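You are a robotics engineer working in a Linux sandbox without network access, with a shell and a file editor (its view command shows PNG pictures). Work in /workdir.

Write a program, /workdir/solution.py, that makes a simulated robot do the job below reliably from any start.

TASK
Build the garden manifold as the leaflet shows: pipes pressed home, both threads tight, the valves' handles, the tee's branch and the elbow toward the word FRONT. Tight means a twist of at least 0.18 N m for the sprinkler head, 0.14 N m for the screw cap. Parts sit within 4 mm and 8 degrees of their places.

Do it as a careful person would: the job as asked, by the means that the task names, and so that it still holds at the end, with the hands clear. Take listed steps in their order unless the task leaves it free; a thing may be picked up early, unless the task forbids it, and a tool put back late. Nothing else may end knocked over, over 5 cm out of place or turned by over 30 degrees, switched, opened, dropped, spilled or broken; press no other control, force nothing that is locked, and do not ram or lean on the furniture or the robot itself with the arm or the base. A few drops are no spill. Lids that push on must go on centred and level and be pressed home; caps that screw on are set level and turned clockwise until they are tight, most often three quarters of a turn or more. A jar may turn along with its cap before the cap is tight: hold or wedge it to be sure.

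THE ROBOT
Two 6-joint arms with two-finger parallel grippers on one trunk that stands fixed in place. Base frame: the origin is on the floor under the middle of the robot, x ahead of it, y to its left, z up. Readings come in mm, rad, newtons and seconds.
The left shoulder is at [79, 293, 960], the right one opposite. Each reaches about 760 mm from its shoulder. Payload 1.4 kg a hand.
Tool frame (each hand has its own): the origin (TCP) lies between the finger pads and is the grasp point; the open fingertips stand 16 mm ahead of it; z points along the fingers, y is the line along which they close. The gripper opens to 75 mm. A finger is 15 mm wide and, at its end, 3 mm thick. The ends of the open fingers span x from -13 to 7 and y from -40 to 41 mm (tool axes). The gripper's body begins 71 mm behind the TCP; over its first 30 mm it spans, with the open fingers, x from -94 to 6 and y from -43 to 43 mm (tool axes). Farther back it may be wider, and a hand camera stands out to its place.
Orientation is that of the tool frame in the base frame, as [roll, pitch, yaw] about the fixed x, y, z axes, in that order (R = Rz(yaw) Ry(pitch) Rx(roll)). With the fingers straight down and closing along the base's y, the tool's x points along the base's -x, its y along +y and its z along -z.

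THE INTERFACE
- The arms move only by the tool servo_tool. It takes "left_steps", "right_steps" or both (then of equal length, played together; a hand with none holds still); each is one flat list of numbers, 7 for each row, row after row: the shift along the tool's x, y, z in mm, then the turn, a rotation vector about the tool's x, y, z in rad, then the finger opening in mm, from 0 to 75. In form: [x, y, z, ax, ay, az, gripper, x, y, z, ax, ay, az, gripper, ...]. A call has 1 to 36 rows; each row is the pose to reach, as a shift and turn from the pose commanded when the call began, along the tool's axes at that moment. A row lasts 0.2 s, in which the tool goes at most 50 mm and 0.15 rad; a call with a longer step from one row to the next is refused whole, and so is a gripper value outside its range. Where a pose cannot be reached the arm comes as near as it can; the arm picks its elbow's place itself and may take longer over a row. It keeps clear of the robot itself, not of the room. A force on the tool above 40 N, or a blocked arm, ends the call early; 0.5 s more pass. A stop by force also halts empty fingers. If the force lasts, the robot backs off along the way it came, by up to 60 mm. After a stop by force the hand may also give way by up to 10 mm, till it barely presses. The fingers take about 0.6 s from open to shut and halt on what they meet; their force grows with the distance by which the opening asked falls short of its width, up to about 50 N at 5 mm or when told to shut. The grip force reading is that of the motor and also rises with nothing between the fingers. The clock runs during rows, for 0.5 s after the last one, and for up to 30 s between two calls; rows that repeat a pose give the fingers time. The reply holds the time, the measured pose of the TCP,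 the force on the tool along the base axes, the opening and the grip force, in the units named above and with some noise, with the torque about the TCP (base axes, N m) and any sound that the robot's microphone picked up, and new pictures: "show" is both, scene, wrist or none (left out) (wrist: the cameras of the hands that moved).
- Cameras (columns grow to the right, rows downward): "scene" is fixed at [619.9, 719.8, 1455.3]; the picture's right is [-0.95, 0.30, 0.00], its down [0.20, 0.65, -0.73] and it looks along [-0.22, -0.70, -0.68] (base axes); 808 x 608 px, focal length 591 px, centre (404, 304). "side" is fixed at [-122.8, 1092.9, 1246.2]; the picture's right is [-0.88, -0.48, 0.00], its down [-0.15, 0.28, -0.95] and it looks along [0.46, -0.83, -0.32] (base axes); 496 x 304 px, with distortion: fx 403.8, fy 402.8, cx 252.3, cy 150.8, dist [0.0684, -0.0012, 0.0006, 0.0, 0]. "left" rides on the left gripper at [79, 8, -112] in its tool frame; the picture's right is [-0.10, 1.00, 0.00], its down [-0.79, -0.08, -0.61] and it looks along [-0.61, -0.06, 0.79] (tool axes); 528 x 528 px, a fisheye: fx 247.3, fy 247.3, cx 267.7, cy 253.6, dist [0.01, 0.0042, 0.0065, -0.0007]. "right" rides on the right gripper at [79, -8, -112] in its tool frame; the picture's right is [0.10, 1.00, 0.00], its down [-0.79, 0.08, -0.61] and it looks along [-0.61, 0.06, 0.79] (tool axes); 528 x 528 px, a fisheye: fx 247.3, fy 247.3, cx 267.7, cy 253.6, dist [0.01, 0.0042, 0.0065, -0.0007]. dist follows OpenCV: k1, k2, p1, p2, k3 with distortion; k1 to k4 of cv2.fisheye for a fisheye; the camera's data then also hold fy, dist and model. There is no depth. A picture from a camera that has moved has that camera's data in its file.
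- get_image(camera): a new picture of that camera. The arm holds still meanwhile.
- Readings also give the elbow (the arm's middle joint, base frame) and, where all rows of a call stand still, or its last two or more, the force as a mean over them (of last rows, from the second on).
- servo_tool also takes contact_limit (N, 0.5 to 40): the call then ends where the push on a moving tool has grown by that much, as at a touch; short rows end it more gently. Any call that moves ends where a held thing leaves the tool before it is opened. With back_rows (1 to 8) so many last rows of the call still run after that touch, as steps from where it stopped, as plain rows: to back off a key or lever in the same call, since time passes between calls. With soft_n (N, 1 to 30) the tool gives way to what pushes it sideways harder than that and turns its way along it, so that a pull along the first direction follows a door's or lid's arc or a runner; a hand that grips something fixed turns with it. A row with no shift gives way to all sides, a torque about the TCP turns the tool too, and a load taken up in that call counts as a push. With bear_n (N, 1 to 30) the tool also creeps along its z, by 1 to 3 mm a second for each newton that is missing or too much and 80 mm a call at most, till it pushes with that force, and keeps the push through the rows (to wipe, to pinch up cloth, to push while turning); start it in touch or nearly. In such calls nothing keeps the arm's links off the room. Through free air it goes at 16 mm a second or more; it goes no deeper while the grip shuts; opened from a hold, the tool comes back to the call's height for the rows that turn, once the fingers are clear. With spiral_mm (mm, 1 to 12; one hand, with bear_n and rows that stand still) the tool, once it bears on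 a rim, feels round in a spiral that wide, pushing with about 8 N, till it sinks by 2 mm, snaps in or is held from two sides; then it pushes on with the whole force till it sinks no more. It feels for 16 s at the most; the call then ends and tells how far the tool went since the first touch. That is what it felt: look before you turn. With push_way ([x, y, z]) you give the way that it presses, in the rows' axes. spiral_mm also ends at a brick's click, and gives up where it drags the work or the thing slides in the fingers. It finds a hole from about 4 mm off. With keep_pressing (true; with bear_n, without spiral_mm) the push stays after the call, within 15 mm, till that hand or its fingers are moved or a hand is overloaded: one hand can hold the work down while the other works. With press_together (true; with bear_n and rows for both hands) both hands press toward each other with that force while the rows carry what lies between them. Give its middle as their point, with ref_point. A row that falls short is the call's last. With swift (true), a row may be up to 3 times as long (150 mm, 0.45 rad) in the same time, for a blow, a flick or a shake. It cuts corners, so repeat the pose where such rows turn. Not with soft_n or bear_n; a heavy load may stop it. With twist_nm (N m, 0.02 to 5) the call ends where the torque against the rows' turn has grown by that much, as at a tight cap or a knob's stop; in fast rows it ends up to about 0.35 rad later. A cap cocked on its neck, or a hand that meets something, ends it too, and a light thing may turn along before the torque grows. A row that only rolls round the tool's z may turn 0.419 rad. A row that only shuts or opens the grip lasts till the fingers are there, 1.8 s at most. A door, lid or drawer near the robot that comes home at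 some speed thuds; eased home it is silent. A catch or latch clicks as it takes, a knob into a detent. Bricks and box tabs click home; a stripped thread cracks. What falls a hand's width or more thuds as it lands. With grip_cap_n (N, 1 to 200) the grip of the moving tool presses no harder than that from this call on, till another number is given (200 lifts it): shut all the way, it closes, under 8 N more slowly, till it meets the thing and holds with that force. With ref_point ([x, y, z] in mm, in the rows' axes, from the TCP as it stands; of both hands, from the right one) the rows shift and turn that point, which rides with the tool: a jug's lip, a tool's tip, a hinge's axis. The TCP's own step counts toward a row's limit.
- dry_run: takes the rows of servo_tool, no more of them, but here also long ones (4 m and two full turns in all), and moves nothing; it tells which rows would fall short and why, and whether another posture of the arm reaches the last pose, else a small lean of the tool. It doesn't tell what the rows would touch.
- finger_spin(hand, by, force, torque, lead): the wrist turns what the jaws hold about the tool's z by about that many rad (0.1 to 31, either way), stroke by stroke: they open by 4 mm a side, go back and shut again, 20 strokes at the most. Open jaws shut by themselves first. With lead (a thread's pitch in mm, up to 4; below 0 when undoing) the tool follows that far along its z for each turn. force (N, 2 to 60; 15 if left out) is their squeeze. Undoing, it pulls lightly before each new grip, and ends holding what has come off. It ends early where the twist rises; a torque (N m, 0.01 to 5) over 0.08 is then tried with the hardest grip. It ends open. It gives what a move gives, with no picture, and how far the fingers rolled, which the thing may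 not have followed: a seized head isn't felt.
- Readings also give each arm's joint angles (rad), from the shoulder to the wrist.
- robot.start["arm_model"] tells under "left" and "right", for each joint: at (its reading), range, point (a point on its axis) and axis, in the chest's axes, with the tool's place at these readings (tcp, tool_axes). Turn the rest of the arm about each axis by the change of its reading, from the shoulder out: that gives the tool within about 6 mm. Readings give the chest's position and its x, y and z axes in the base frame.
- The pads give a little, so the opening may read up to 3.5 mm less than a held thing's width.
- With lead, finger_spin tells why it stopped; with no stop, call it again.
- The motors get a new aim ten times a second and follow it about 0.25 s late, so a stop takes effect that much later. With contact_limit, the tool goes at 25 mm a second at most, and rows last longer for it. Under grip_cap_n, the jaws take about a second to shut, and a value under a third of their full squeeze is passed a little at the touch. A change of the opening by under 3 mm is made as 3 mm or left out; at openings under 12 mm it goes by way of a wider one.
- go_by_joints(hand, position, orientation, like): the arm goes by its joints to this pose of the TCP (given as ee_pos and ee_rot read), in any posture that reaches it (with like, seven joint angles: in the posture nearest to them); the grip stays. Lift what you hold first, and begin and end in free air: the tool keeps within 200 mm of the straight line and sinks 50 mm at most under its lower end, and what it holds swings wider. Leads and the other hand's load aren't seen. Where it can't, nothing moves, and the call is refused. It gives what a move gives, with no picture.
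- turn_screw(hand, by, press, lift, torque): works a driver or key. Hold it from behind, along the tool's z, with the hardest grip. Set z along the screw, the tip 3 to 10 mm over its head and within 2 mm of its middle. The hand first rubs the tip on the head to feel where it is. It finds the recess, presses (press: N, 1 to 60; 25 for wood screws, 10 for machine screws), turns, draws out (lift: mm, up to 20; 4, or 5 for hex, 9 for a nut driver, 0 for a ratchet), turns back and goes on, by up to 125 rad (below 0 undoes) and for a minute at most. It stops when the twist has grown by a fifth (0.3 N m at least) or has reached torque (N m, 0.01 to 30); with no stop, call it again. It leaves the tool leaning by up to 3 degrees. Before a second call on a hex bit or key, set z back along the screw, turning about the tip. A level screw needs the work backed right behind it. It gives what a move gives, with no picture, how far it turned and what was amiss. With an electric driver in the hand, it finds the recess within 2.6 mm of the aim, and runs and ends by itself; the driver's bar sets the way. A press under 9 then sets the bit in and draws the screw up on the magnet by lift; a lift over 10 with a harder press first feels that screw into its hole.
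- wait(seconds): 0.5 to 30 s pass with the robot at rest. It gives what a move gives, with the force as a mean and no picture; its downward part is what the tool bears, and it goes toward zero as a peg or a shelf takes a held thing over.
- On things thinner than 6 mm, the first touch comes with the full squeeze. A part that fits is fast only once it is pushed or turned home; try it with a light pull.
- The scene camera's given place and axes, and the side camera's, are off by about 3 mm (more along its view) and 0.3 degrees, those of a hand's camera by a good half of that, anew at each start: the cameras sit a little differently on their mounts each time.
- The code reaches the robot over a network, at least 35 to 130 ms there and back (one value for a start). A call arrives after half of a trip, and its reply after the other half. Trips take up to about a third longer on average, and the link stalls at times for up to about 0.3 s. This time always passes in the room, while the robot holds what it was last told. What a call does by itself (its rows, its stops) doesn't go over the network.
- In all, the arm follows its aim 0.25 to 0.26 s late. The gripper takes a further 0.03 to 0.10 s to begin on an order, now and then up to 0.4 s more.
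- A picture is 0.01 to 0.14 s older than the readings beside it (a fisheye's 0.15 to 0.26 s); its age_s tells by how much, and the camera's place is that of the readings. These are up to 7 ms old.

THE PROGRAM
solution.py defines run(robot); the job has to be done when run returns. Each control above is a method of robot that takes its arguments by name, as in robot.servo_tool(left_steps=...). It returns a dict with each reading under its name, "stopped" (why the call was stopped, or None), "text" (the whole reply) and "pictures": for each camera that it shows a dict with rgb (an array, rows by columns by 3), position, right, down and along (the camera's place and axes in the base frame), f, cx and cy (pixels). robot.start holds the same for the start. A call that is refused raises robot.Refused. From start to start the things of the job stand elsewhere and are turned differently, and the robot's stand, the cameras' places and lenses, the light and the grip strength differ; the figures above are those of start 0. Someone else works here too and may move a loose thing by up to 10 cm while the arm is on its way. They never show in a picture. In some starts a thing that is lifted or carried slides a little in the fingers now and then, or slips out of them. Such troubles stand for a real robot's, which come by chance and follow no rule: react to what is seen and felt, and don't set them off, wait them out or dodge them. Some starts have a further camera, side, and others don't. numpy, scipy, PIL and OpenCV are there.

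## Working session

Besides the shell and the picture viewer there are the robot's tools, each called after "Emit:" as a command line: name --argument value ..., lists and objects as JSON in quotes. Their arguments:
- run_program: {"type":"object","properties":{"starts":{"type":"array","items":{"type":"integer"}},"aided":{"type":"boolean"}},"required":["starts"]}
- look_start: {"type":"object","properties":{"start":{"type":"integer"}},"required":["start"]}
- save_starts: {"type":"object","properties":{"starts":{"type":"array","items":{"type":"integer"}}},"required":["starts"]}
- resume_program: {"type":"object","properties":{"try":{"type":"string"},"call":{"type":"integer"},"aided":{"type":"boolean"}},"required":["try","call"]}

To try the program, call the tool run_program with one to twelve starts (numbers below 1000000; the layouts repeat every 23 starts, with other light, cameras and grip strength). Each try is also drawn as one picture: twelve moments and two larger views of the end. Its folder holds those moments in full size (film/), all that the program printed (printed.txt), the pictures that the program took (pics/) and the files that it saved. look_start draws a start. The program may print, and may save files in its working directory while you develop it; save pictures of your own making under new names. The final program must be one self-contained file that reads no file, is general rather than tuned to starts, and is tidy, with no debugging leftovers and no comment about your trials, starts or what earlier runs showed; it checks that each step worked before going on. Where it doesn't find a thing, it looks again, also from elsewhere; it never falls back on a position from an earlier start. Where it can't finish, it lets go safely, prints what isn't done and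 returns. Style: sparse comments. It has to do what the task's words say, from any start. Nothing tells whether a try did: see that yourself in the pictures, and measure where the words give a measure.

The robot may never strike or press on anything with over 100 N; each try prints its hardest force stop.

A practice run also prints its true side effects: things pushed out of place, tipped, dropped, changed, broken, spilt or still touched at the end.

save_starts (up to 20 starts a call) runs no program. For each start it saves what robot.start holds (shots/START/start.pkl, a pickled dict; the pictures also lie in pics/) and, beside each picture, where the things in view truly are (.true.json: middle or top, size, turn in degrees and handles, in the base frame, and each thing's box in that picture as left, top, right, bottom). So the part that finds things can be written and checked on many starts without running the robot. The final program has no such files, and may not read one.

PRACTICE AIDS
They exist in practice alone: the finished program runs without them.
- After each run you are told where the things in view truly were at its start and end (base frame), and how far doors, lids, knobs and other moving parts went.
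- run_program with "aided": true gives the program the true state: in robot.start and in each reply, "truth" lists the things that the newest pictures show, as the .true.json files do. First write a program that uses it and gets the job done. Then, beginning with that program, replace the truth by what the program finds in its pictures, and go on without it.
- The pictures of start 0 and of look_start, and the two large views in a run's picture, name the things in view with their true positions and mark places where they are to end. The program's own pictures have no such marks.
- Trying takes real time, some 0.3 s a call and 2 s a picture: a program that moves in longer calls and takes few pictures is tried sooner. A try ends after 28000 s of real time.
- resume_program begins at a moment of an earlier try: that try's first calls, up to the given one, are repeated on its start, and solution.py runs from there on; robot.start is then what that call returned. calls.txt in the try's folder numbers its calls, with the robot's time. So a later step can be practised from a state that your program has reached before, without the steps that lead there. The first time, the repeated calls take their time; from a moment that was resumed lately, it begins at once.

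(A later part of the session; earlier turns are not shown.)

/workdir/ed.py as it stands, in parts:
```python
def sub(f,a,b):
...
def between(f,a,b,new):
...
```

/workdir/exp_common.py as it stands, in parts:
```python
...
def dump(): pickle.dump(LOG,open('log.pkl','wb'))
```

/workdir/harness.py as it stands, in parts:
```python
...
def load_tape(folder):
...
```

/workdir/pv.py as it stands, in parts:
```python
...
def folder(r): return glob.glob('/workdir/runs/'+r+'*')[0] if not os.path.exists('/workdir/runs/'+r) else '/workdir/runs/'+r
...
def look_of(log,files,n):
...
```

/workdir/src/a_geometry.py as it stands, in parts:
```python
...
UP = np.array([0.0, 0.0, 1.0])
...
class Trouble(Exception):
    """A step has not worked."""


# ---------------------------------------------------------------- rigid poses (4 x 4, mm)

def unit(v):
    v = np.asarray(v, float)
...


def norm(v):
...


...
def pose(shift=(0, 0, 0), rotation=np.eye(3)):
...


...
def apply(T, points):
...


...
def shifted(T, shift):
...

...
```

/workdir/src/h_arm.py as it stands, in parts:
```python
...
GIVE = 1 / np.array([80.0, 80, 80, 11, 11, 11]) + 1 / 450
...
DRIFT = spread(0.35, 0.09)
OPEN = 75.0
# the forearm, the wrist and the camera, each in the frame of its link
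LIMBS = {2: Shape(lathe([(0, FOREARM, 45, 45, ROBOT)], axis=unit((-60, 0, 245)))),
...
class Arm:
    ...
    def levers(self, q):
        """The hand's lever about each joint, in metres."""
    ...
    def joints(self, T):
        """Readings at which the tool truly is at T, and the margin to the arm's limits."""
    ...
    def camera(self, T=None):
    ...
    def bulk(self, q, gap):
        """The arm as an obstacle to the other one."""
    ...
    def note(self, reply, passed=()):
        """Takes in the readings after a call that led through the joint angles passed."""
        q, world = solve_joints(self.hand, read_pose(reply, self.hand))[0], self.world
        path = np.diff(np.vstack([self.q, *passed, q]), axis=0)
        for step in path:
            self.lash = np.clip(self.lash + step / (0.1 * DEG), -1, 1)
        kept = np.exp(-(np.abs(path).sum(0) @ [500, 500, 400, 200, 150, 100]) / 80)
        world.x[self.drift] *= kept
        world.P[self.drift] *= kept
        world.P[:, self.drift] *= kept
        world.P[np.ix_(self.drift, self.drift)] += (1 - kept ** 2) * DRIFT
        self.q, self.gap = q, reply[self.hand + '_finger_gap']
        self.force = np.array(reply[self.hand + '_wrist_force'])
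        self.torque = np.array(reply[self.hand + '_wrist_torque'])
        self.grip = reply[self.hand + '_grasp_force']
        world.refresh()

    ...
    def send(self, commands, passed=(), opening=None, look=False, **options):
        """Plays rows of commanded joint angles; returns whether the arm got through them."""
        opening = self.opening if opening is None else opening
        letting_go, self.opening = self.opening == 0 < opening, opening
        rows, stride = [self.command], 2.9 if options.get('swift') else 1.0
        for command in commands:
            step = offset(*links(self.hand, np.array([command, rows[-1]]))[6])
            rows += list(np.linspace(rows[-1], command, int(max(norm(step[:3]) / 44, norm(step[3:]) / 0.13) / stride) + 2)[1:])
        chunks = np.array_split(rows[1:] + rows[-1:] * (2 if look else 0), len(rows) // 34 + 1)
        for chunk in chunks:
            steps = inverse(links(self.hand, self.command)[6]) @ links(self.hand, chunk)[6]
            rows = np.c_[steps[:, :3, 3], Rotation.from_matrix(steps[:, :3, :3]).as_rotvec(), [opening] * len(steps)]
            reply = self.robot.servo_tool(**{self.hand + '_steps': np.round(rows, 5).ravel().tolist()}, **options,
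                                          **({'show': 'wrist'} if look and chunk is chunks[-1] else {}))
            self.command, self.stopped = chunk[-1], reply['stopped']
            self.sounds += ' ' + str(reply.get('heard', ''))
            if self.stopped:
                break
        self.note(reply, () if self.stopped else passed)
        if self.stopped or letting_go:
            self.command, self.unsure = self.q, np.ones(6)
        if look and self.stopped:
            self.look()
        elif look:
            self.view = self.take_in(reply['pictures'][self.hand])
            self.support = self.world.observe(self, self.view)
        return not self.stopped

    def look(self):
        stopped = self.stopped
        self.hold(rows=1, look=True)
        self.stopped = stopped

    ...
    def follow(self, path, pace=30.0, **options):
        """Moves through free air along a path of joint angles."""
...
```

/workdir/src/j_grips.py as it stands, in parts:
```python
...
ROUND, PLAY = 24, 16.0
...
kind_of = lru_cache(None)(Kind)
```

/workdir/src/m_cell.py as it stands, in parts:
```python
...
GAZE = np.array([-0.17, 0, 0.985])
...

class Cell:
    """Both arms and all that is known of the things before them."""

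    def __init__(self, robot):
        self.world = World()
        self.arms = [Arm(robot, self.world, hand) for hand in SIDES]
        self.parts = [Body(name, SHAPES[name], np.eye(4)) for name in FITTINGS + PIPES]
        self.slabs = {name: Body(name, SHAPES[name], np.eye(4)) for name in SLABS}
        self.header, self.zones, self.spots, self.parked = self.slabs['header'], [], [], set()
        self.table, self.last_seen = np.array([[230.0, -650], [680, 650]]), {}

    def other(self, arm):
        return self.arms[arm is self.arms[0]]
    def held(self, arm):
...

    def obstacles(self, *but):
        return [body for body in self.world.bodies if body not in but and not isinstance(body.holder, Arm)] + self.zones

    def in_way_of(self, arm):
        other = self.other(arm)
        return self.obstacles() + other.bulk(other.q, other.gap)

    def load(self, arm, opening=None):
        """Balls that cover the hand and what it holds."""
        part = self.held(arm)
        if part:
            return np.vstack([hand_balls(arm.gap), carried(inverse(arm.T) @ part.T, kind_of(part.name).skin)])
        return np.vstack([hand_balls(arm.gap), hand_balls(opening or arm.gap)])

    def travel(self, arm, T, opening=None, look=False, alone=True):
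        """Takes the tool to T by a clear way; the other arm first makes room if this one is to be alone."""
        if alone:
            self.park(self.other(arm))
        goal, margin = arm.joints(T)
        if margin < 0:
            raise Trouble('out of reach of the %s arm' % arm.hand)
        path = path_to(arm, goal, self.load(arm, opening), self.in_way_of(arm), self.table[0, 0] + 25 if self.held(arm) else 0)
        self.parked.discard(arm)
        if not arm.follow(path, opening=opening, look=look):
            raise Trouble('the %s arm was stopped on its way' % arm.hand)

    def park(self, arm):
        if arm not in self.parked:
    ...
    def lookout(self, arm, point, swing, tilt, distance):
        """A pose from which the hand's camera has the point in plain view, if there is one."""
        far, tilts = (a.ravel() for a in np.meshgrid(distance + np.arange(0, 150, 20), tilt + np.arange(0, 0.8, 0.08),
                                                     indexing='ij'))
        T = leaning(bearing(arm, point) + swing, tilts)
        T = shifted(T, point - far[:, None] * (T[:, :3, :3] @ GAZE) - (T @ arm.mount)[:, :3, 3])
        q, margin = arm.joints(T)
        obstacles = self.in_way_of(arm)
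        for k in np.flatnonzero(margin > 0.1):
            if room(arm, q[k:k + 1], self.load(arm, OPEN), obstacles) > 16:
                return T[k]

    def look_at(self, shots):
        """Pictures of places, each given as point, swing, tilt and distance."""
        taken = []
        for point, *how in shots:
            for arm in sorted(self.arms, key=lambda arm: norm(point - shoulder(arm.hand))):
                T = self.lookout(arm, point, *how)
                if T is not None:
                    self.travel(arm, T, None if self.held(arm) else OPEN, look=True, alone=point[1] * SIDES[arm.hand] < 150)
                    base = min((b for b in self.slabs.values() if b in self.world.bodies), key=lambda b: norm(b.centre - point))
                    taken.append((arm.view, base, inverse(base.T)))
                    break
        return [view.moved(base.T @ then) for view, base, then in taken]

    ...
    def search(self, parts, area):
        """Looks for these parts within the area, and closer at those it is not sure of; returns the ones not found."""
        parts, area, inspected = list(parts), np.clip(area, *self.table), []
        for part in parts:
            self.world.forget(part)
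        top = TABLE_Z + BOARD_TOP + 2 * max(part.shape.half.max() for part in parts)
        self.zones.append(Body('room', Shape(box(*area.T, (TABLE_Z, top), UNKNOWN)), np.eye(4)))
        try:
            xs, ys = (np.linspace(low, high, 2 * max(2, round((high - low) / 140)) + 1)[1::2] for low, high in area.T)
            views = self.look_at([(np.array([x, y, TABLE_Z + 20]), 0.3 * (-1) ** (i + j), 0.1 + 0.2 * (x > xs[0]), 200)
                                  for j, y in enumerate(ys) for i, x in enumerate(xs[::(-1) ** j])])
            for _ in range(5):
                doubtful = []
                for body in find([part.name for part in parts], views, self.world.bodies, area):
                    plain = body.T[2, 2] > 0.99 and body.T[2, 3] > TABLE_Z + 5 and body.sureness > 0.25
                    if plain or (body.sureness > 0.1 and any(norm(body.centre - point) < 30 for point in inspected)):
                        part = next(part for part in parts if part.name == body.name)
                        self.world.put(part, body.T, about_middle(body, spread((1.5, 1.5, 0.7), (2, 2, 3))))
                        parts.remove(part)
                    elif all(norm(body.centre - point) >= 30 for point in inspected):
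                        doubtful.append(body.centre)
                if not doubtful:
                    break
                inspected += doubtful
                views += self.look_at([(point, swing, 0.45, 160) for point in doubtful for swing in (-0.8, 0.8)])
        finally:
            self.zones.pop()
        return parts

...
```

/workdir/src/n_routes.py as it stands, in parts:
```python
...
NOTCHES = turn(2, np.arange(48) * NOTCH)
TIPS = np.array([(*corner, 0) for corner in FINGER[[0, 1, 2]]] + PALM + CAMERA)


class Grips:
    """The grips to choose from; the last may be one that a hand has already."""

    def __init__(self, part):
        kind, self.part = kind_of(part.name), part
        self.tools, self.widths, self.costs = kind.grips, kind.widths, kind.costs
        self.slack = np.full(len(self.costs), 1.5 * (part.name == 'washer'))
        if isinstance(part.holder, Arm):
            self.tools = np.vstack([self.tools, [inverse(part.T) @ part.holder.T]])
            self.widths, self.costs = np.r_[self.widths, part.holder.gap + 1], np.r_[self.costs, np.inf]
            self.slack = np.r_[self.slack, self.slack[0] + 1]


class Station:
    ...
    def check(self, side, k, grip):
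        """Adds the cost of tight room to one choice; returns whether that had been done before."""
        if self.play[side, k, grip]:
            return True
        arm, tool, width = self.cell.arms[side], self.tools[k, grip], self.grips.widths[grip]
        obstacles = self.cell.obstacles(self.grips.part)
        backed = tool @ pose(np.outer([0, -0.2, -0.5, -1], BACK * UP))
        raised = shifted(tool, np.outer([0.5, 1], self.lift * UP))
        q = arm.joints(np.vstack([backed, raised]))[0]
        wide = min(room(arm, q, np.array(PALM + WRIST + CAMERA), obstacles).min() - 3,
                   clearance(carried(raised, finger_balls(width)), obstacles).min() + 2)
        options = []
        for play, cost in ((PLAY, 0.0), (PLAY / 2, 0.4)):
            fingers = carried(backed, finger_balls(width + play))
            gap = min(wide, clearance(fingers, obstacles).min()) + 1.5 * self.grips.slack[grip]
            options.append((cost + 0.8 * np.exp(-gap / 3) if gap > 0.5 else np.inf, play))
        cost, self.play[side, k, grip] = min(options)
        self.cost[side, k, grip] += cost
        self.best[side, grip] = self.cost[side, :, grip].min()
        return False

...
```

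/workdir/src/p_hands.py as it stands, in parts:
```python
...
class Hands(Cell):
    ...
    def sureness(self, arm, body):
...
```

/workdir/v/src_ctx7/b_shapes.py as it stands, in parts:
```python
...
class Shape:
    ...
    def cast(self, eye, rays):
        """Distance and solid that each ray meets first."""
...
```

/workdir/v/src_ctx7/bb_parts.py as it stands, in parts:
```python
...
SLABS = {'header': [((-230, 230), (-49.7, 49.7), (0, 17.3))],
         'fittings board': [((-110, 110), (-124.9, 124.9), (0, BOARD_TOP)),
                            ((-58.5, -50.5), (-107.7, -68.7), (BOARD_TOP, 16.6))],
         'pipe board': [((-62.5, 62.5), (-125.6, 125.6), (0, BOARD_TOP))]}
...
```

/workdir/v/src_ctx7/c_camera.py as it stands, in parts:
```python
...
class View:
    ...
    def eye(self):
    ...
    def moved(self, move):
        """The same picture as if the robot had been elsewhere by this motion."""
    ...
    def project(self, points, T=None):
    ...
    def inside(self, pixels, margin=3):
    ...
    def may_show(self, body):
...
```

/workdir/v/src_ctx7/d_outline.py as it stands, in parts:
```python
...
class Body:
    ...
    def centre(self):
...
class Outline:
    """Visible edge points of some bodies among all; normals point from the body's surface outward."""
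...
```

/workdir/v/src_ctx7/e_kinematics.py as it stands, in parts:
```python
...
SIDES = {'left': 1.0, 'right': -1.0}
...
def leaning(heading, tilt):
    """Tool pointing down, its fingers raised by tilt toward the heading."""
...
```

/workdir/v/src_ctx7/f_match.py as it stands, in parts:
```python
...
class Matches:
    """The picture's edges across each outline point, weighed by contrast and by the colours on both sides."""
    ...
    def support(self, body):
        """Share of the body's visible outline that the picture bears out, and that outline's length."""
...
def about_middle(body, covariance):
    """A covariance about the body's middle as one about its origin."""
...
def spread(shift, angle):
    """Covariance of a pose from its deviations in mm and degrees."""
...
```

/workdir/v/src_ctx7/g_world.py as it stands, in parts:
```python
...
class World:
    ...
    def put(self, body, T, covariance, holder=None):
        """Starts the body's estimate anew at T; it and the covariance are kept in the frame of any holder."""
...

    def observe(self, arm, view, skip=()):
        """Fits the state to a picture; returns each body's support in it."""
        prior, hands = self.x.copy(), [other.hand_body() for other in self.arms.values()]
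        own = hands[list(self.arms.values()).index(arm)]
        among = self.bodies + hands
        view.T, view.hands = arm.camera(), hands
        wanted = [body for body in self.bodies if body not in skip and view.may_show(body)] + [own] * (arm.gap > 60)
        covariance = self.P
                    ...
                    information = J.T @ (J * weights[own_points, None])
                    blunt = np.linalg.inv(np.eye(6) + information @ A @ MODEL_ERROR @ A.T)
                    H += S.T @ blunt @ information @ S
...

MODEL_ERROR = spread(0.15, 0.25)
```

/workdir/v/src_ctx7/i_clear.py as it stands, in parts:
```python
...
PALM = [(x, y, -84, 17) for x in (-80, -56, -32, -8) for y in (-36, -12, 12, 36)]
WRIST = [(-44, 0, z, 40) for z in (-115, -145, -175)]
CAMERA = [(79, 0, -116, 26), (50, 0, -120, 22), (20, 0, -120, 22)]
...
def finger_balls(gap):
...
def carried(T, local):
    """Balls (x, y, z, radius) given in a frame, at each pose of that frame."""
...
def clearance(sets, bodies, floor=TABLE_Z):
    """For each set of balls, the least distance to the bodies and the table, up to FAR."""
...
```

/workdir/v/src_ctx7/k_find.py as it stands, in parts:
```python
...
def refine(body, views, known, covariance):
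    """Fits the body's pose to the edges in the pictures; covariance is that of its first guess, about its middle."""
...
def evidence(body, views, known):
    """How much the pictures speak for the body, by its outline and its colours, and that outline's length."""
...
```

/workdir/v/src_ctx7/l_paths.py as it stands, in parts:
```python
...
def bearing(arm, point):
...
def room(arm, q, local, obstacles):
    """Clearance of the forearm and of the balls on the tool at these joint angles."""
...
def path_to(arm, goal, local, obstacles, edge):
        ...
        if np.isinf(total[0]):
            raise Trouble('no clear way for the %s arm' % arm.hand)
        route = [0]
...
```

```bash
cd /workdir && export OMP_NUM_THREADS=1 OPENBLAS_NUM_THREADS=1; sed -n '/^def overlap/,/^def find_slab/p' src/k_find.py; cat > t20.py <<'E'
from pv import *
NAMES={'manifold header':'header','threaded adaptor':'adaptor','rubber washer':'washer','blue-handled stop valve':'blue valve','red-handled stop valve':'red valve','banded tee':'tee','spout elbow':'elbow'}
rng=np.random.default_rng(0); R=[]
def stats(b,v,others):
    o=Outline(v,[b],[b]+others+v.hands)
    if not len(o.owner): return 0,0,0
    s,l=Matches(v,o,2).support(b); t,l=evidence(b,[v],others); return s,l,t/(l+40)
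for s in (46,51,54,60):
    log,files=load_tape(folder('027_start%d'%s)); N=[n for n in sorted(log) if len(log[n])>3 and n>30]
    for n in N[::5]:
        n,v,B=look_of(log,files,n)
        for b in B:
            if b.name in SLABS or norm(b.centre-v.eye)>260 or not v.inside(v.project(b.centre[None]))[0]: continue
            tr=[t for t in log[n][2].get('truth') or [] if NAMES.get(t['name'],t['name'])==b.name]
            if not tr or min(norm(np.array(t['centre'])-b.centre) for t in tr)>6: continue
            others=[o for o in B if o is not b]; a=stats(b,v,others)
            ang=rng.uniform(0,6.3); c=Body(b.name,b.shape,shifted(b.T,rng.uniform(30,45)*np.array([np.cos(ang),np.sin(ang),0]))); refine(c,[v],others,spread(1,1.5))
            R.append((s,n,b.name,b.held,a,stats(c,v,others)))
pickle.dump(R,open('v/pres.pkl','wb')); print(len(R))
E
timeout 550 python t20.py; cat > t21.py <<'E'
import pickle,numpy as np
R=pickle.load(open('v/pres.pkl','rb')); P=np.array([r[4] for r in R]); A=np.array([r[5] for r in R])
for nm,X in (('present',P),('absent',A)):
    X=X[X[:,1]>40]; print(nm,len(X),'support',np.percentile(X[:,0],[.5,2,10,50,90,98]).round(2),'sure',np.percentile(X[:,2],[.5,2,10,50,90,98]).round(2))
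for bar in (.16,.2,.24):
  for su in (-.05,0,.05):
    f=lambda X:((X[:,0]*X[:,1]+.35*40)/(X[:,1]+40)<bar)&(X[:,2]<su)
    print(bar,su,'false missing %.3f'%f(P).mean(),'detected %.2f'%f(A)[A[:,1]>80].mean())
import collections
f=lambda X:((X[:,0]*X[:,1]+.35*40)/(X[:,1]+40)<.2)&(X[:,2]<0)
print([(r[0],r[1],r[2],np.round(r[4],2).tolist()) for r,x in zip(R,f(P)) if x][:20])
E
python t21.py
```

```text
def overlap(body, other):
    """Share of the body that lies within the other; pegs, on which parts stand, don't count."""
    if norm(body.centre - other.centre) > body.shape.radius + other.shape.radius or other.name.endswith('board'):
        return 0.0
    return np.mean(other.shape.distances(apply(inverse(other.T) @ body.T, body.shape.core)).min(1) < 0)


# how far a thing may be from where it was guessed, and the handicap of a fit with that freedom
FREEDOMS = (spread((3, 3, 0.7), (1.5, 1.5, 10)), 0.0), (spread(3, 10), 0.04)


def find(names, views, known, area):
    """Looks for things of these names (one for each entry); returns those found, the surest first."""
    known, wanted, found, candidates = list(known), list(names), [], []

    def judged(body, near, handicap):
        total, length = evidence(body, near, known)
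        body.sureness = total / (length + 40)
        return total - handicap * length, body, near, handicap, len(found)

    clues = [Clues(view, known) for view in views]
    for name in dict.fromkeys(names):
        for T, (covariance, handicap) in product(guesses(name, clues, known, area, 8 + 4 * names.count(name)), FREEDOMS):
            body = Body(name, SHAPES[name], T)
            near = [view for view in views if view.may_show(body)]
            refine(body, near, known, covariance)
            candidates.append(judged(body, near, handicap))
    while candidates and wanted:
        candidates.sort(key=lambda c: c[0])
        _, body, near, handicap, among = candidates.pop()
        if body.name not in wanted or any(overlap(body, other) > 0.1 for other in known):
            continue
        if among < len(found):
            candidates.append(judged(body, near, handicap))
        else:
            found.append(body)
            known.append(body)
            wanted.remove(body.name)
    return found


def find_slab(name, view, area, height, tilt):
800
present 729 support [0.11 0.18 0.29 0.56 0.74 0.84] sure [-0.05 -0.02  0.12  0.37  0.52  0.58]
absent 742 support [0.   0.   0.   0.03 0.15 0.33] sure [-0.61 -0.53 -0.43 -0.27 -0.04  0.17]
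0.16 -0.05 false missing 0.000 detected 0.84
0.16 0 false missing 0.001 detected 0.86
0.16 0.05 false missing 0.001 detected 0.86
0.2 -0.05 false missing 0.003 detected 0.88
0.2 0 false missing 0.011 detected 0.91
0.2 0.05 false missing 0.013 detected 0.93
0.24 -0.05 false missing 0.004 detected 0.89
0.24 0 false missing 0.016 detected 0.93
0.24 0.05 false missing 0.026 detected 0.95
[(46, 808, 'washer', [0.12, 136.12, -0.02]), (46, 849, 'washer', [0.1, 149.76, -0.04]), (46, 1094, 'washer', [0.11, 83.64, -0.0]), (51, 474, 'elbow', [0.01, 44.27, -0.07]), (54, 511, 'adaptor', [0.14, 190.47, -0.02]), (54, 581, 'adaptor', [0.14, 182.1, -0.04]), (54, 591, 'adaptor', [0.16, 229.45, -0.07]), (54, 616, 'adaptor', [0.14, 188.56, -0.04]), (54, 672, 'red valve', [0.0, 40.18, -0.04])]
```

```bash
cd /workdir && export OMP_NUM_THREADS=1 OPENBLAS_NUM_THREADS=1; cp -r src v/src_ctx8; cat ed.py t8.py t13.py t14.py | head -90; cat > t22.py <<'E'
import pickle,re,numpy as np
F=[];T=[]
for s in (46,51,54,60):
    log=pickle.load(open('runs/027_start%d/tape.pkl'%s,'rb'))
    for l in open('runs/027_start%d/out.txt'%s):
        m=re.match(r'    (\d+)([lr]) (travel|close_in|reach_for|enter|take|tighten<|let_go)',l)
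        if m and 'STOP' not in l:
            r=log[int(m[1])][2]; h={'l':'left','r':'right'}[m[2]]; f,t=np.linalg.norm(r[h+'_wrist_force']),np.linalg.norm(r[h+'_wrist_torque']); F.append(f); T.append(t)
            if f>12 or t>.5: print(s,m[1],m[3],'%.0f %.2f'%(f,t),end=' | ')
print(); print(np.percentile(F,[50,90,99]),np.percentile(T,[50,90,99]))
E
python t22.py
```

```text
def sub(f,a,b):
    f='/workdir/src/'+f if not f.startswith(('/','x','t')) else f
    s=open(f).read(); assert s.count(a)==1,(f,s.count(a),a); open(f,'w').write(s.replace(a,b))
def between(f,a,b,new):
    f='/workdir/src/'+f if not f.startswith(('/','x','t')) else f
    s=open(f).read(); i=s.index(a); j=s.index(b,i+1) if b else len(s); open(f,'w').write(s[:i]+new+s[j:])
from t2 import *
class FakeRobot:
    def __init__(s,st): s.start=st
def make(s):
    st=pickle.load(open(f'shots/{s%23}/start.pkl','rb')); c=Cell(FakeRobot(st)); B=truth_bodies([l['truth'] for l in L[s]]); known=[b for b in B if b.name in SLABS]
    for b in known: c.world.put(c.slabs[b.name],b.T,spread(1,1))
    left,right=c.slabs['pipe board'].T[:3,3],c.slabs['fittings board'].T[:3,3]; c.zones=surroundings(left,right)
    c.table=np.array([[(left[0]+right[0])/2-168,right[1]-185],[(left[0]+right[0])/2+160,left[1]+190]])
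    c.spots=[np.array([x,y,TABLE_Z]) for x in c.table[0,0]+np.array([45,85,130]) for y in range(-140,211,70)]
    f=f'v/found{s}.pkl'
    if not os.path.exists(f):
        F=[]
        for side in (0,1):
            p=c.slabs[['pipe board','fittings board'][side]].T[:2,3]; F+=find(FIT if side else PIP,views(s,[side,2+side,4+side,6+side]),known,(p-[190,190],p+[190,220]))
        pickle.dump([(b.name,b.T,b.sureness) for b in F],open(f,'wb'))
    for n,T,su in pickle.load(open(f,'rb')):
        p=next(p for p in c.parts if p.name==n and p not in c.world.bodies); u=min([u for u in B if u.name==n],key=lambda u:norm(u.T[:3,3]-T[:3,3]))
        if n in('adaptor','stop end') and (norm(u.centre-apply(T,u.shape.centre))>5 or abs(u.T[2,2]-T[2,2])>.3): T=u.T
        c.world.put(p,T,spread(1,1))
    return c
def describe(c,route):
    o=[]
    for st,(side,k,g) in route:
        T=st.tools[k,g]; P=st.poses[k]; o.append('%s%d'%('LR'[side],np.degrees(np.arccos(-T[2,2])))+('@%d'%norm(T[:2,3]-shoulder(c.arms[side].hand)[:2]) if st.work else '')+('' if P[2,2]>.98 else '_')+('y%d'%(k*15) if st.work and k and HOLDS[st.grips.part.name][0]==1 else ''))
    return ' '.join(o)
if __name__=='__main__':
  for s in map(int,sys.argv[1].split(',')):
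    if s not in L: continue
    c=make(s); tops={}; out=[]; t=time.time()
    for n,o in LEAFLET:
        g=Goal(c.header,n,o,tops.get(o)); P=[(plan(c,p,g),p) for p in c.loose() if p.name==n]; (cost,route),p=min(P,key=lambda x:x[0][0])
        out.append('%s %.1f %s'%(n[:4],cost,describe(c,route)) if cost>float(sys.argv[2]) else ''); c.world.put(p,g.seat(),spread(1,1),g.parent)
        if n!='washer': tops[o]=p
    print(s%23,'%.0fs'%(time.time()-t),'; '.join(x for x in out if x),flush=True)
from t8 import *
def built(s,upto=11):
    c=make(s); tops={}; G=[]
    for n,o in LEAFLET[:upto]:
        g=Goal(c.header,n,o,tops.get(o)); p=next(p for p in c.loose() if p.name==n)
        c.world.put(p,g.seat() if n!='sprinkler head' else shifted(g.seat(),4*UP),spread(1,1),g.parent); g.part=p; G.append(g)
        if n!='washer': tops[o]=p,; tops[o]=g
    return c,G
if __name__=='__main__':
  for s in map(int,sys.argv[1].split(',')):
    if s not in L: continue
    c,G=built(s); part=G[10].part; below=G[10].parent
    holds=Station(c,Grips(below),below.T@kind_of('adaptor').alike,0,tilts=(90,115))
    turns=Station(c,Grips(part),part.T@SPINS,0,0.5)
    t=time.time()
    for ch in zip(*np.nonzero(np.isfinite(holds.cost))): holds.check(*ch)
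    for ch in zip(*np.nonzero(np.isfinite(turns.cost))): turns.check(*ch)
    print(s%23,below.T[:3,3].round(),'yaw',round(np.degrees(np.arctan2(c.header.T[1,0],c.header.T[0,0]))),np.isfinite(holds.cost).sum((1,2)),np.isfinite(turns.cost).sum((1,2)),'%.1fs'%(time.time()-t))
    res=[]
    for side,k,g in zip(*np.nonzero(np.isfinite(holds.cost))):
        arm,oth=c.arms[side],c.arms[1-side]; T=holds.tools[k,g]; bulk=arm.bulk(arm.joints(T)[0],27)
        cost=turns.cost[1-side].copy(); ok=np.isfinite(cost)
        if not ok.any(): continue
        gaps=room(oth,oth.joints(turns.tools[ok])[0],hand_balls(32+PLAY)[::3] if 0 else hand_balls(32+PLAY),bulk)
        cost[ok]+=np.where(gaps>4,0.8*np.exp(-gaps/5),np.inf); gp=np.zeros(cost.shape); gp[ok]=gaps
        gain=1-0.3*(cost+turns.grips.costs); sums=np.cumsum([np.roll(gain,n,0) for n in range(12)],0)
        n,kk,gg=np.unravel_index(sums.argmax(),sums.shape)
        if np.isfinite(sums.max()):
            U=turns.tools[kk,gg]
            res.append((sums.max()-2*holds.cost[side,k,g],'hold %s tilt%d cam%s head%d(b%d) cost%.1f | sweep %d tilt%d cam%s gap%.0f'%('LR'[side],np.degrees(np.arccos(-T[2,2])),'up' if T[2,0]>0 else 'dn',np.degrees(np.arctan2(T[1,2],T[0,2])),np.degrees(bearing(arm,T[:3,3])),holds.cost[side,k,g],n*15,np.degrees(np.arccos(-U[2,2])),'up' if U[2,0]>0 else 'dn',min(gp[kk-b,gg] for b in range(n+1)))))
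    for r in sorted(res)[::-1][:2]: print('    %.1f %s'%r,flush=True)
    print('    n',len(res),'%.0fs'%(time.time()-t))
from t13 import *
def best(c,G,tmax=110):
    part=G[10].part; below=G[10].parent
    holds=Station(c,Grips(below),below.T@kind_of('adaptor').alike,0,tilts=(90,115))
    turns=Station(c,Grips(part),part.T@SPINS,0,0.0,tilts=(0,tmax))
    for ch in zip(*np.nonzero(np.isfinite(holds.cost))): holds.check(*ch)
    for ch in zip(*np.nonzero(np.isfinite(turns.cost))): turns.check(*ch)
    res=[[],[]]
    for side,k,g in zip(*np.nonzero(np.isfinite(holds.cost))):
        arm,oth=c.arms[side],c.arms[1-side]; T=holds.tools[k,g]; bulk=arm.bulk(arm.joints(T)[0],27)
        cost=turns.cost[1-side].copy(); ok=np.isfinite(cost)
        if not ok.any(): continue
        gaps=room(oth,oth.joints(turns.tools[ok])[0],hand_balls(32+PLAY)[::2],bulk)
        cost[ok]+=np.where(gaps>4,0.8*np.exp(-gaps/5),np.inf); gp=np.zeros(cost.shape); gp[ok]=gaps
        gain=1-0.2*(cost+turns.grips.costs); sums=np.cumsum([np.roll(gain,n,0) for n in range(12)],0)
        n,kk,gg=np.unravel_index(sums.argmax(),sums.shape)
        if np.isfinite(sums.max()):
            U=turns.tools[kk,gg]
46 1074 travel 13 0.14 | 46 1080 travel 17 0.15 | 46 1084 travel 22 0.40 | 54 641 tighten< 4 0.85 | 54 642 close_in 3 0.57 | 54 643 close_in 5 0.68 | 
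[1.30766968 2.66982925 4.05413074] [0.03741657 0.06164414 0.0881322 ]
```

```bash
cd /workdir && export OMP_NUM_THREADS=1 OPENBLAS_NUM_THREADS=1; cat > e1.py <<'E'
from ed import *
# arm
sub('h_arm.py',"            self.command, self.unsure = self.q, np.ones(6)","            self.command, self.unsure = self.q + EXCESS_WEIGHT * GIVE * self.levers(self.q), np.ones(6)")
sub('h_arm.py',"OPEN = 75.0\n","OPEN, EXCESS_WEIGHT = 75.0, 1.2\n")
sub('h_arm.py',"""    def look(self):
""","""    def strained(self):
        return norm(self.force) > 11 or norm(self.torque) > 0.45

    def look(self):
""")
sub('h_arm.py',"        self.grip = reply[self.hand + '_grasp_force']\n","")
# world
sub('g_world.py',"""                    blunt = np.linalg.inv(np.eye(6) + information @ A @ MODEL_ERROR @ A.T)""",
"""                    blunt = np.linalg.inv(np.eye(6) + information @ A @ model_error(body, view) @ A.T)""")
sub('g_world.py',"MODEL_ERROR = spread(0.15, 0.25)\n",'''def model_error(body, view):
    """A picture tells a thing's distance only by its width, which blur and glare falsify."""
    depth = np.r_[body.centre - view.eye, 0, 0, 0] * 0.25 / body.shape.half[:2].min()
    return spread(0.15, 0.25) + np.outer(depth, depth)
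''')
sub('g_world.py',"def observe(self, arm, view, skip=()):","def observe(self, arm, view):")
sub('g_world.py',"if body not in skip and view.may_show(body)]","if view.may_show(body)]")
# find
sub('k_find.py',"def overlap(body, other):",'''def sureness(body, views, known):
    total, length = evidence(body, views, [other for other in known if other is not body])
    return total / (length + 40)


def overlap(body, other):''')
# routes
between('n_routes.py',"        wide = min(room(arm, q,","        cost, self.play[side, k, grip] = min(options)","""        body = room(arm, q, np.array(PALM + WRIST + CAMERA), obstacles).min() - 3
        shut, wide = (clearance(carried(shifted(tool, -UP), finger_balls(width + play)), obstacles) for play in (0, PLAY))
        lifted = clearance(carried(raised, finger_balls(width)), obstacles).min() + 2
        options = [(np.inf, PLAY)]
        for play, cost in ((PLAY, 0.0), (PLAY / 2, 0.4)):
            fingers = carried(backed, finger_balls(width + play))
            tips, roots = (clearance(fingers[:, chosen], obstacles).min() for chosen in (~ROOTS, ROOTS))
            tips, roots = min(tips, lifted) + 1.5 * self.grips.slack[grip], min(roots, body) + 1.5 * self.grips.slack[grip]
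            if min(tips, roots) > 0.5 and shut > min(wide - 0.5, 0.5):
                options.append((cost + 0.8 * np.exp(-tips / 3) + 1.2 * np.exp(-roots / 5), play))
""")
sub('n_routes.py',"class Grips:","ROOTS = finger_balls(0)[:, 2] < -25\n\n\nclass Grips:")
sub('n_routes.py',"PALM + CAMERA)\n\n\nROOTS","PALM + CAMERA)\nROOTS")
# cell
sub('m_cell.py',"""        self.table, self.last_seen = np.array([[230.0, -650], [680, 650]]), {}
""","""        self.table, self.last_seen = np.array([[230.0, -650], [680, 650]]), {}
        self.watcher, self.ghosts, self.decoys = None, [], []
""")
between('m_cell.py',"    def obstacles(self","    def load(self",'''    def obstacles(self, *but):
        """Things at rest, those that have got out of sight on the manifold, and the room kept free."""
        bodies = self.world.bodies + [part for part in self.ghosts if part not in self.world.bodies]
        return [body for body in bodies if body not in but and not isinstance(body.holder, Arm)] + self.zones

    def in_way_of(self, arm):
        other = self.other(arm)
        return self.obstacles() + other.bulk(other.q, other.gap) + [part for part in self.parts if part.holder is other]

''')
sub('m_cell.py',"""        self.parked.discard(arm)
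        if not arm.follow(path, opening=opening, look=look):
""","""        self.parked.discard(arm)
        if arm is self.watcher:
            self.watcher = None
        if not arm.follow(path, opening=opening, look=look) or arm.strained():
""")
between('m_cell.py',"        T = leaning(bearing(arm, point) + swing, tilts)","        q, margin = arm.joints(T)\n        obstacles","        T = gazing(arm, point, swing, tilts, far)\n")
sub('m_cell.py',"class Cell:",'''def gazing(arm, point, swing, tilt, distance):
    """Tool poses at which the hand's camera sees the point just over the fingertips."""
    T = leaning(bearing(arm, point) + swing, tilt)
    return shifted(T, point - distance[:, None] * (T[:, :3, :3] @ GAZE) - (T @ arm.mount)[:, :3, 3])


class Cell:''')
sub('m_cell.py',"    def look_at(self, shots):",'''    def stand_by(self, arm, part, *below):
        """Brings the other hand's camera to see the part, and the things below it, from the side."""
        other, point = self.other(arm), part.centre - 10 * UP
        if other is self.watcher or self.held(other):
            return
        swings, tilts, distances = (a.ravel() for a in np.meshgrid(np.arange(-1, 1.1, 0.2), np.arange(0.3, 1.5, 0.2),
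                                                                   np.arange(170, 400, 35.0)))
        T = gazing(other, point, swings, tilts, distances)
        q, margin = other.joints(T)
        eyes = other.camera(T)[:, :3, 3]
        worth = (margin > 0.1) * norm(np.cross(unit(point - eyes), unit(point - arm.view.eye))) ** 2 / distances
        lowered = arm.joints(shifted(arm.T, -45 * UP) @ pose([0, 0, -15]))[0]
        working, load = arm.bulk(arm.q, 50) + arm.bulk(lowered, 50) + [part], self.load(other, OPEN)
        screens = self.obstacles(part, *below) + arm.bulk(arm.q, arm.gap)
        skin = apply(part.T, kind_of(part.name).skin[::5, :3])
        targets, best = [skin, skin * [1, 1, 0] + (skin[:, 2].min() - 30) * UP], (0, None)
        for k in np.argsort(-worth):
            if worth[k] <= best[0]:
                break
            if room(other, q[k:k + 1], load, self.obstacles()) > 16 and room(other, q[k:k + 1], load + [0, 0, 0, 10], working) > 20:
                shown = [np.mean(cast(screens, eyes[k], unit(points - eyes[k]))[0] > norm(points - eyes[k])) for points in targets]
                best = max(best, (worth[k] * shown[0] * (0.3 + 0.7 * shown[1]), k), key=lambda option: option[0])
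        if best[0]:
            with suppress(NoWay):
                self.travel(other, T[best[1]], OPEN, alone=False)
                self.watcher = other

    def second_look(self, arm):
        """Adds the other hand's picture, if it stands by, to the one that this hand has just taken."""
        if self.watcher is not self.other(arm):
            return [arm.view]
        self.watcher.look()
        arm.view.T = arm.camera()
        return [arm.view, self.watcher.view]

    def look_at(self, shots):''')
sub('a_geometry.py','''    """A step has not worked."""
''','''    """A step has not worked."""


class NoWay(Trouble):
    """An arm cannot get to a pose, and has not moved."""
''')
sub('l_paths.py',"raise Trouble('no clear way","raise NoWay('no clear way")
sub('m_cell.py',"raise Trouble('out of reach","raise NoWay('out of reach")
sub('m_cell.py',"""                    self.travel(arm, T, None if self.held(arm) else OPEN, look=True, alone=point[1] * SIDES[arm.hand] < 150)
""","""                    try:
                        self.travel(arm, T, None if self.held(arm) else OPEN, look=True, alone=point[1] * SIDES[arm.hand] < 150)
                    except NoWay:
                        continue
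""")
sub('m_cell.py',"views, self.world.bodies, area):","views, self.world.bodies + self.decoys, area):")
sub('m_cell.py',"""                        self.world.put(part, body.T, about_middle(body, spread((1.5, 1.5, 0.7), (2, 2, 3))))
""","""                        self.world.put(part, body.T, about_middle(body, spread((1.5, 1.5, 0.7), (2, 2, 3))))
                        self.ghosts = [ghost for ghost in self.ghosts if ghost is not part]
""")
E
python e1.py; sed -n '/^def top_height/,/^def likeness/p' src/k_find.py
```

```text
def top_height(points, known):
    """Height of the table or board under each point."""
    height = np.full(points.shape[:-1], TABLE_Z)
    for body in known:
        for (x0, x1), (y0, y1), (_, z) in SLABS.get(body.name, ()):
            x, y = np.moveaxis((points[..., :2] - body.T[:2, 3]) @ body.T[:2, :2], -1, 0)
            height[(x > x0) & (x < x1) & (y > y0) & (y < y1)] = TABLE_Z + z
    return height


STEP, TILE = 3.0, 42.0


def guesses(name, clues, known, area, count):
    """The best matching poses of a part that rests within the area (two corners), found tile by tile."""
    templates, shape, poses = templates_of(name), SHAPES[name], []
    for T in resting(name, sum(RESTS[name], [])):
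        order = HOLDS[name][0] if abs(T[2, 2]) > 0.99 else 1
        turns = 1 if order == ROUND else int(np.pi / order * norm(apply(T, shape.points)[:, :2]).max() / STEP) + 1
        poses += list(turn(2, np.arange(turns) * 2 * np.pi / order / turns) @ T)
    poses = np.array(poses)
    points, middles = apply(poses, shape.points), apply(poses, shape.centre[None])[:, 0, 2]
    levels = 8 * np.unique(np.round(middles / 8 + 0.5))[:, None, None] * UP
    feet = np.take_along_axis(points, np.argsort(points[..., 2] + np.arange(points.shape[1]) % 4 * 6, 1)[:, :24, None], 1)
    tile = np.stack(np.meshgrid(*[np.arange(-TILE / 2, TILE / 2, STEP)] * 2, 0), -1).reshape(-1, 3)
    span = int((TILE + 2 * shape.radius) / 3) + 3
    around = 1.5 * np.stack(np.meshgrid(*[np.arange(-span, span + 1)] * 2, 0, indexing='ij'), -1).reshape(-1, 3)
    under = np.int32(np.round((tile[:, None] + feet[:, None])[..., :2] / 1.5) + span) @ np.int32([2 * span + 1, 1])
    patches, found = [c.patches(templates.materials) for c in clues], []
    for x, y in product(*(np.arange(low + TILE / 2, high + TILE / 2, TILE) for low, high in zip(*area))):
        middle, seen, votes = np.array([x, y, TABLE_Z]), [], 0
        for c, patch in zip(clues, patches):
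            pixels = c.view.project(middle + tile + levels) / 2
            clear = sample(np.float32(c.clear), pixels)
            if clear.max() > 0.5 and norm(c.view.eye - middle) < 380:
                seen.append(c)
                votes = votes + clear * (sample(patch, pixels) - 0.25)
        if np.max(votes) > 0:
            lift = (top_height(middle + around, known)[under] - feet[:, None, :, 2]).max(-1) - TABLE_Z
            shifts = tile + lift[..., None] * UP
            scores = sum(templates.scores(c, shifted(poses, middle), shifts) for c in seen) / np.sqrt(len(seen))
            found += [(scores[k].max(), shifted(poses[k], middle + shifts[k, scores[k].argmax()]))
                      for k in np.argsort(-scores.max(1))[:40]]
    chosen = []
    for _, T in sorted(found, key=lambda f: -f[0]):
        near = [U for U in chosen if norm(apply(T, shape.centre) - apply(U, shape.centre)) < 5 * STEP]
        if len(near) < 4 and all(likeness(name, T, U) < np.cos(25 * DEG) for U in near):
            chosen.append(T)
        if len(chosen) == count:
            break
    return chosen


def likeness(name, T, U):
```

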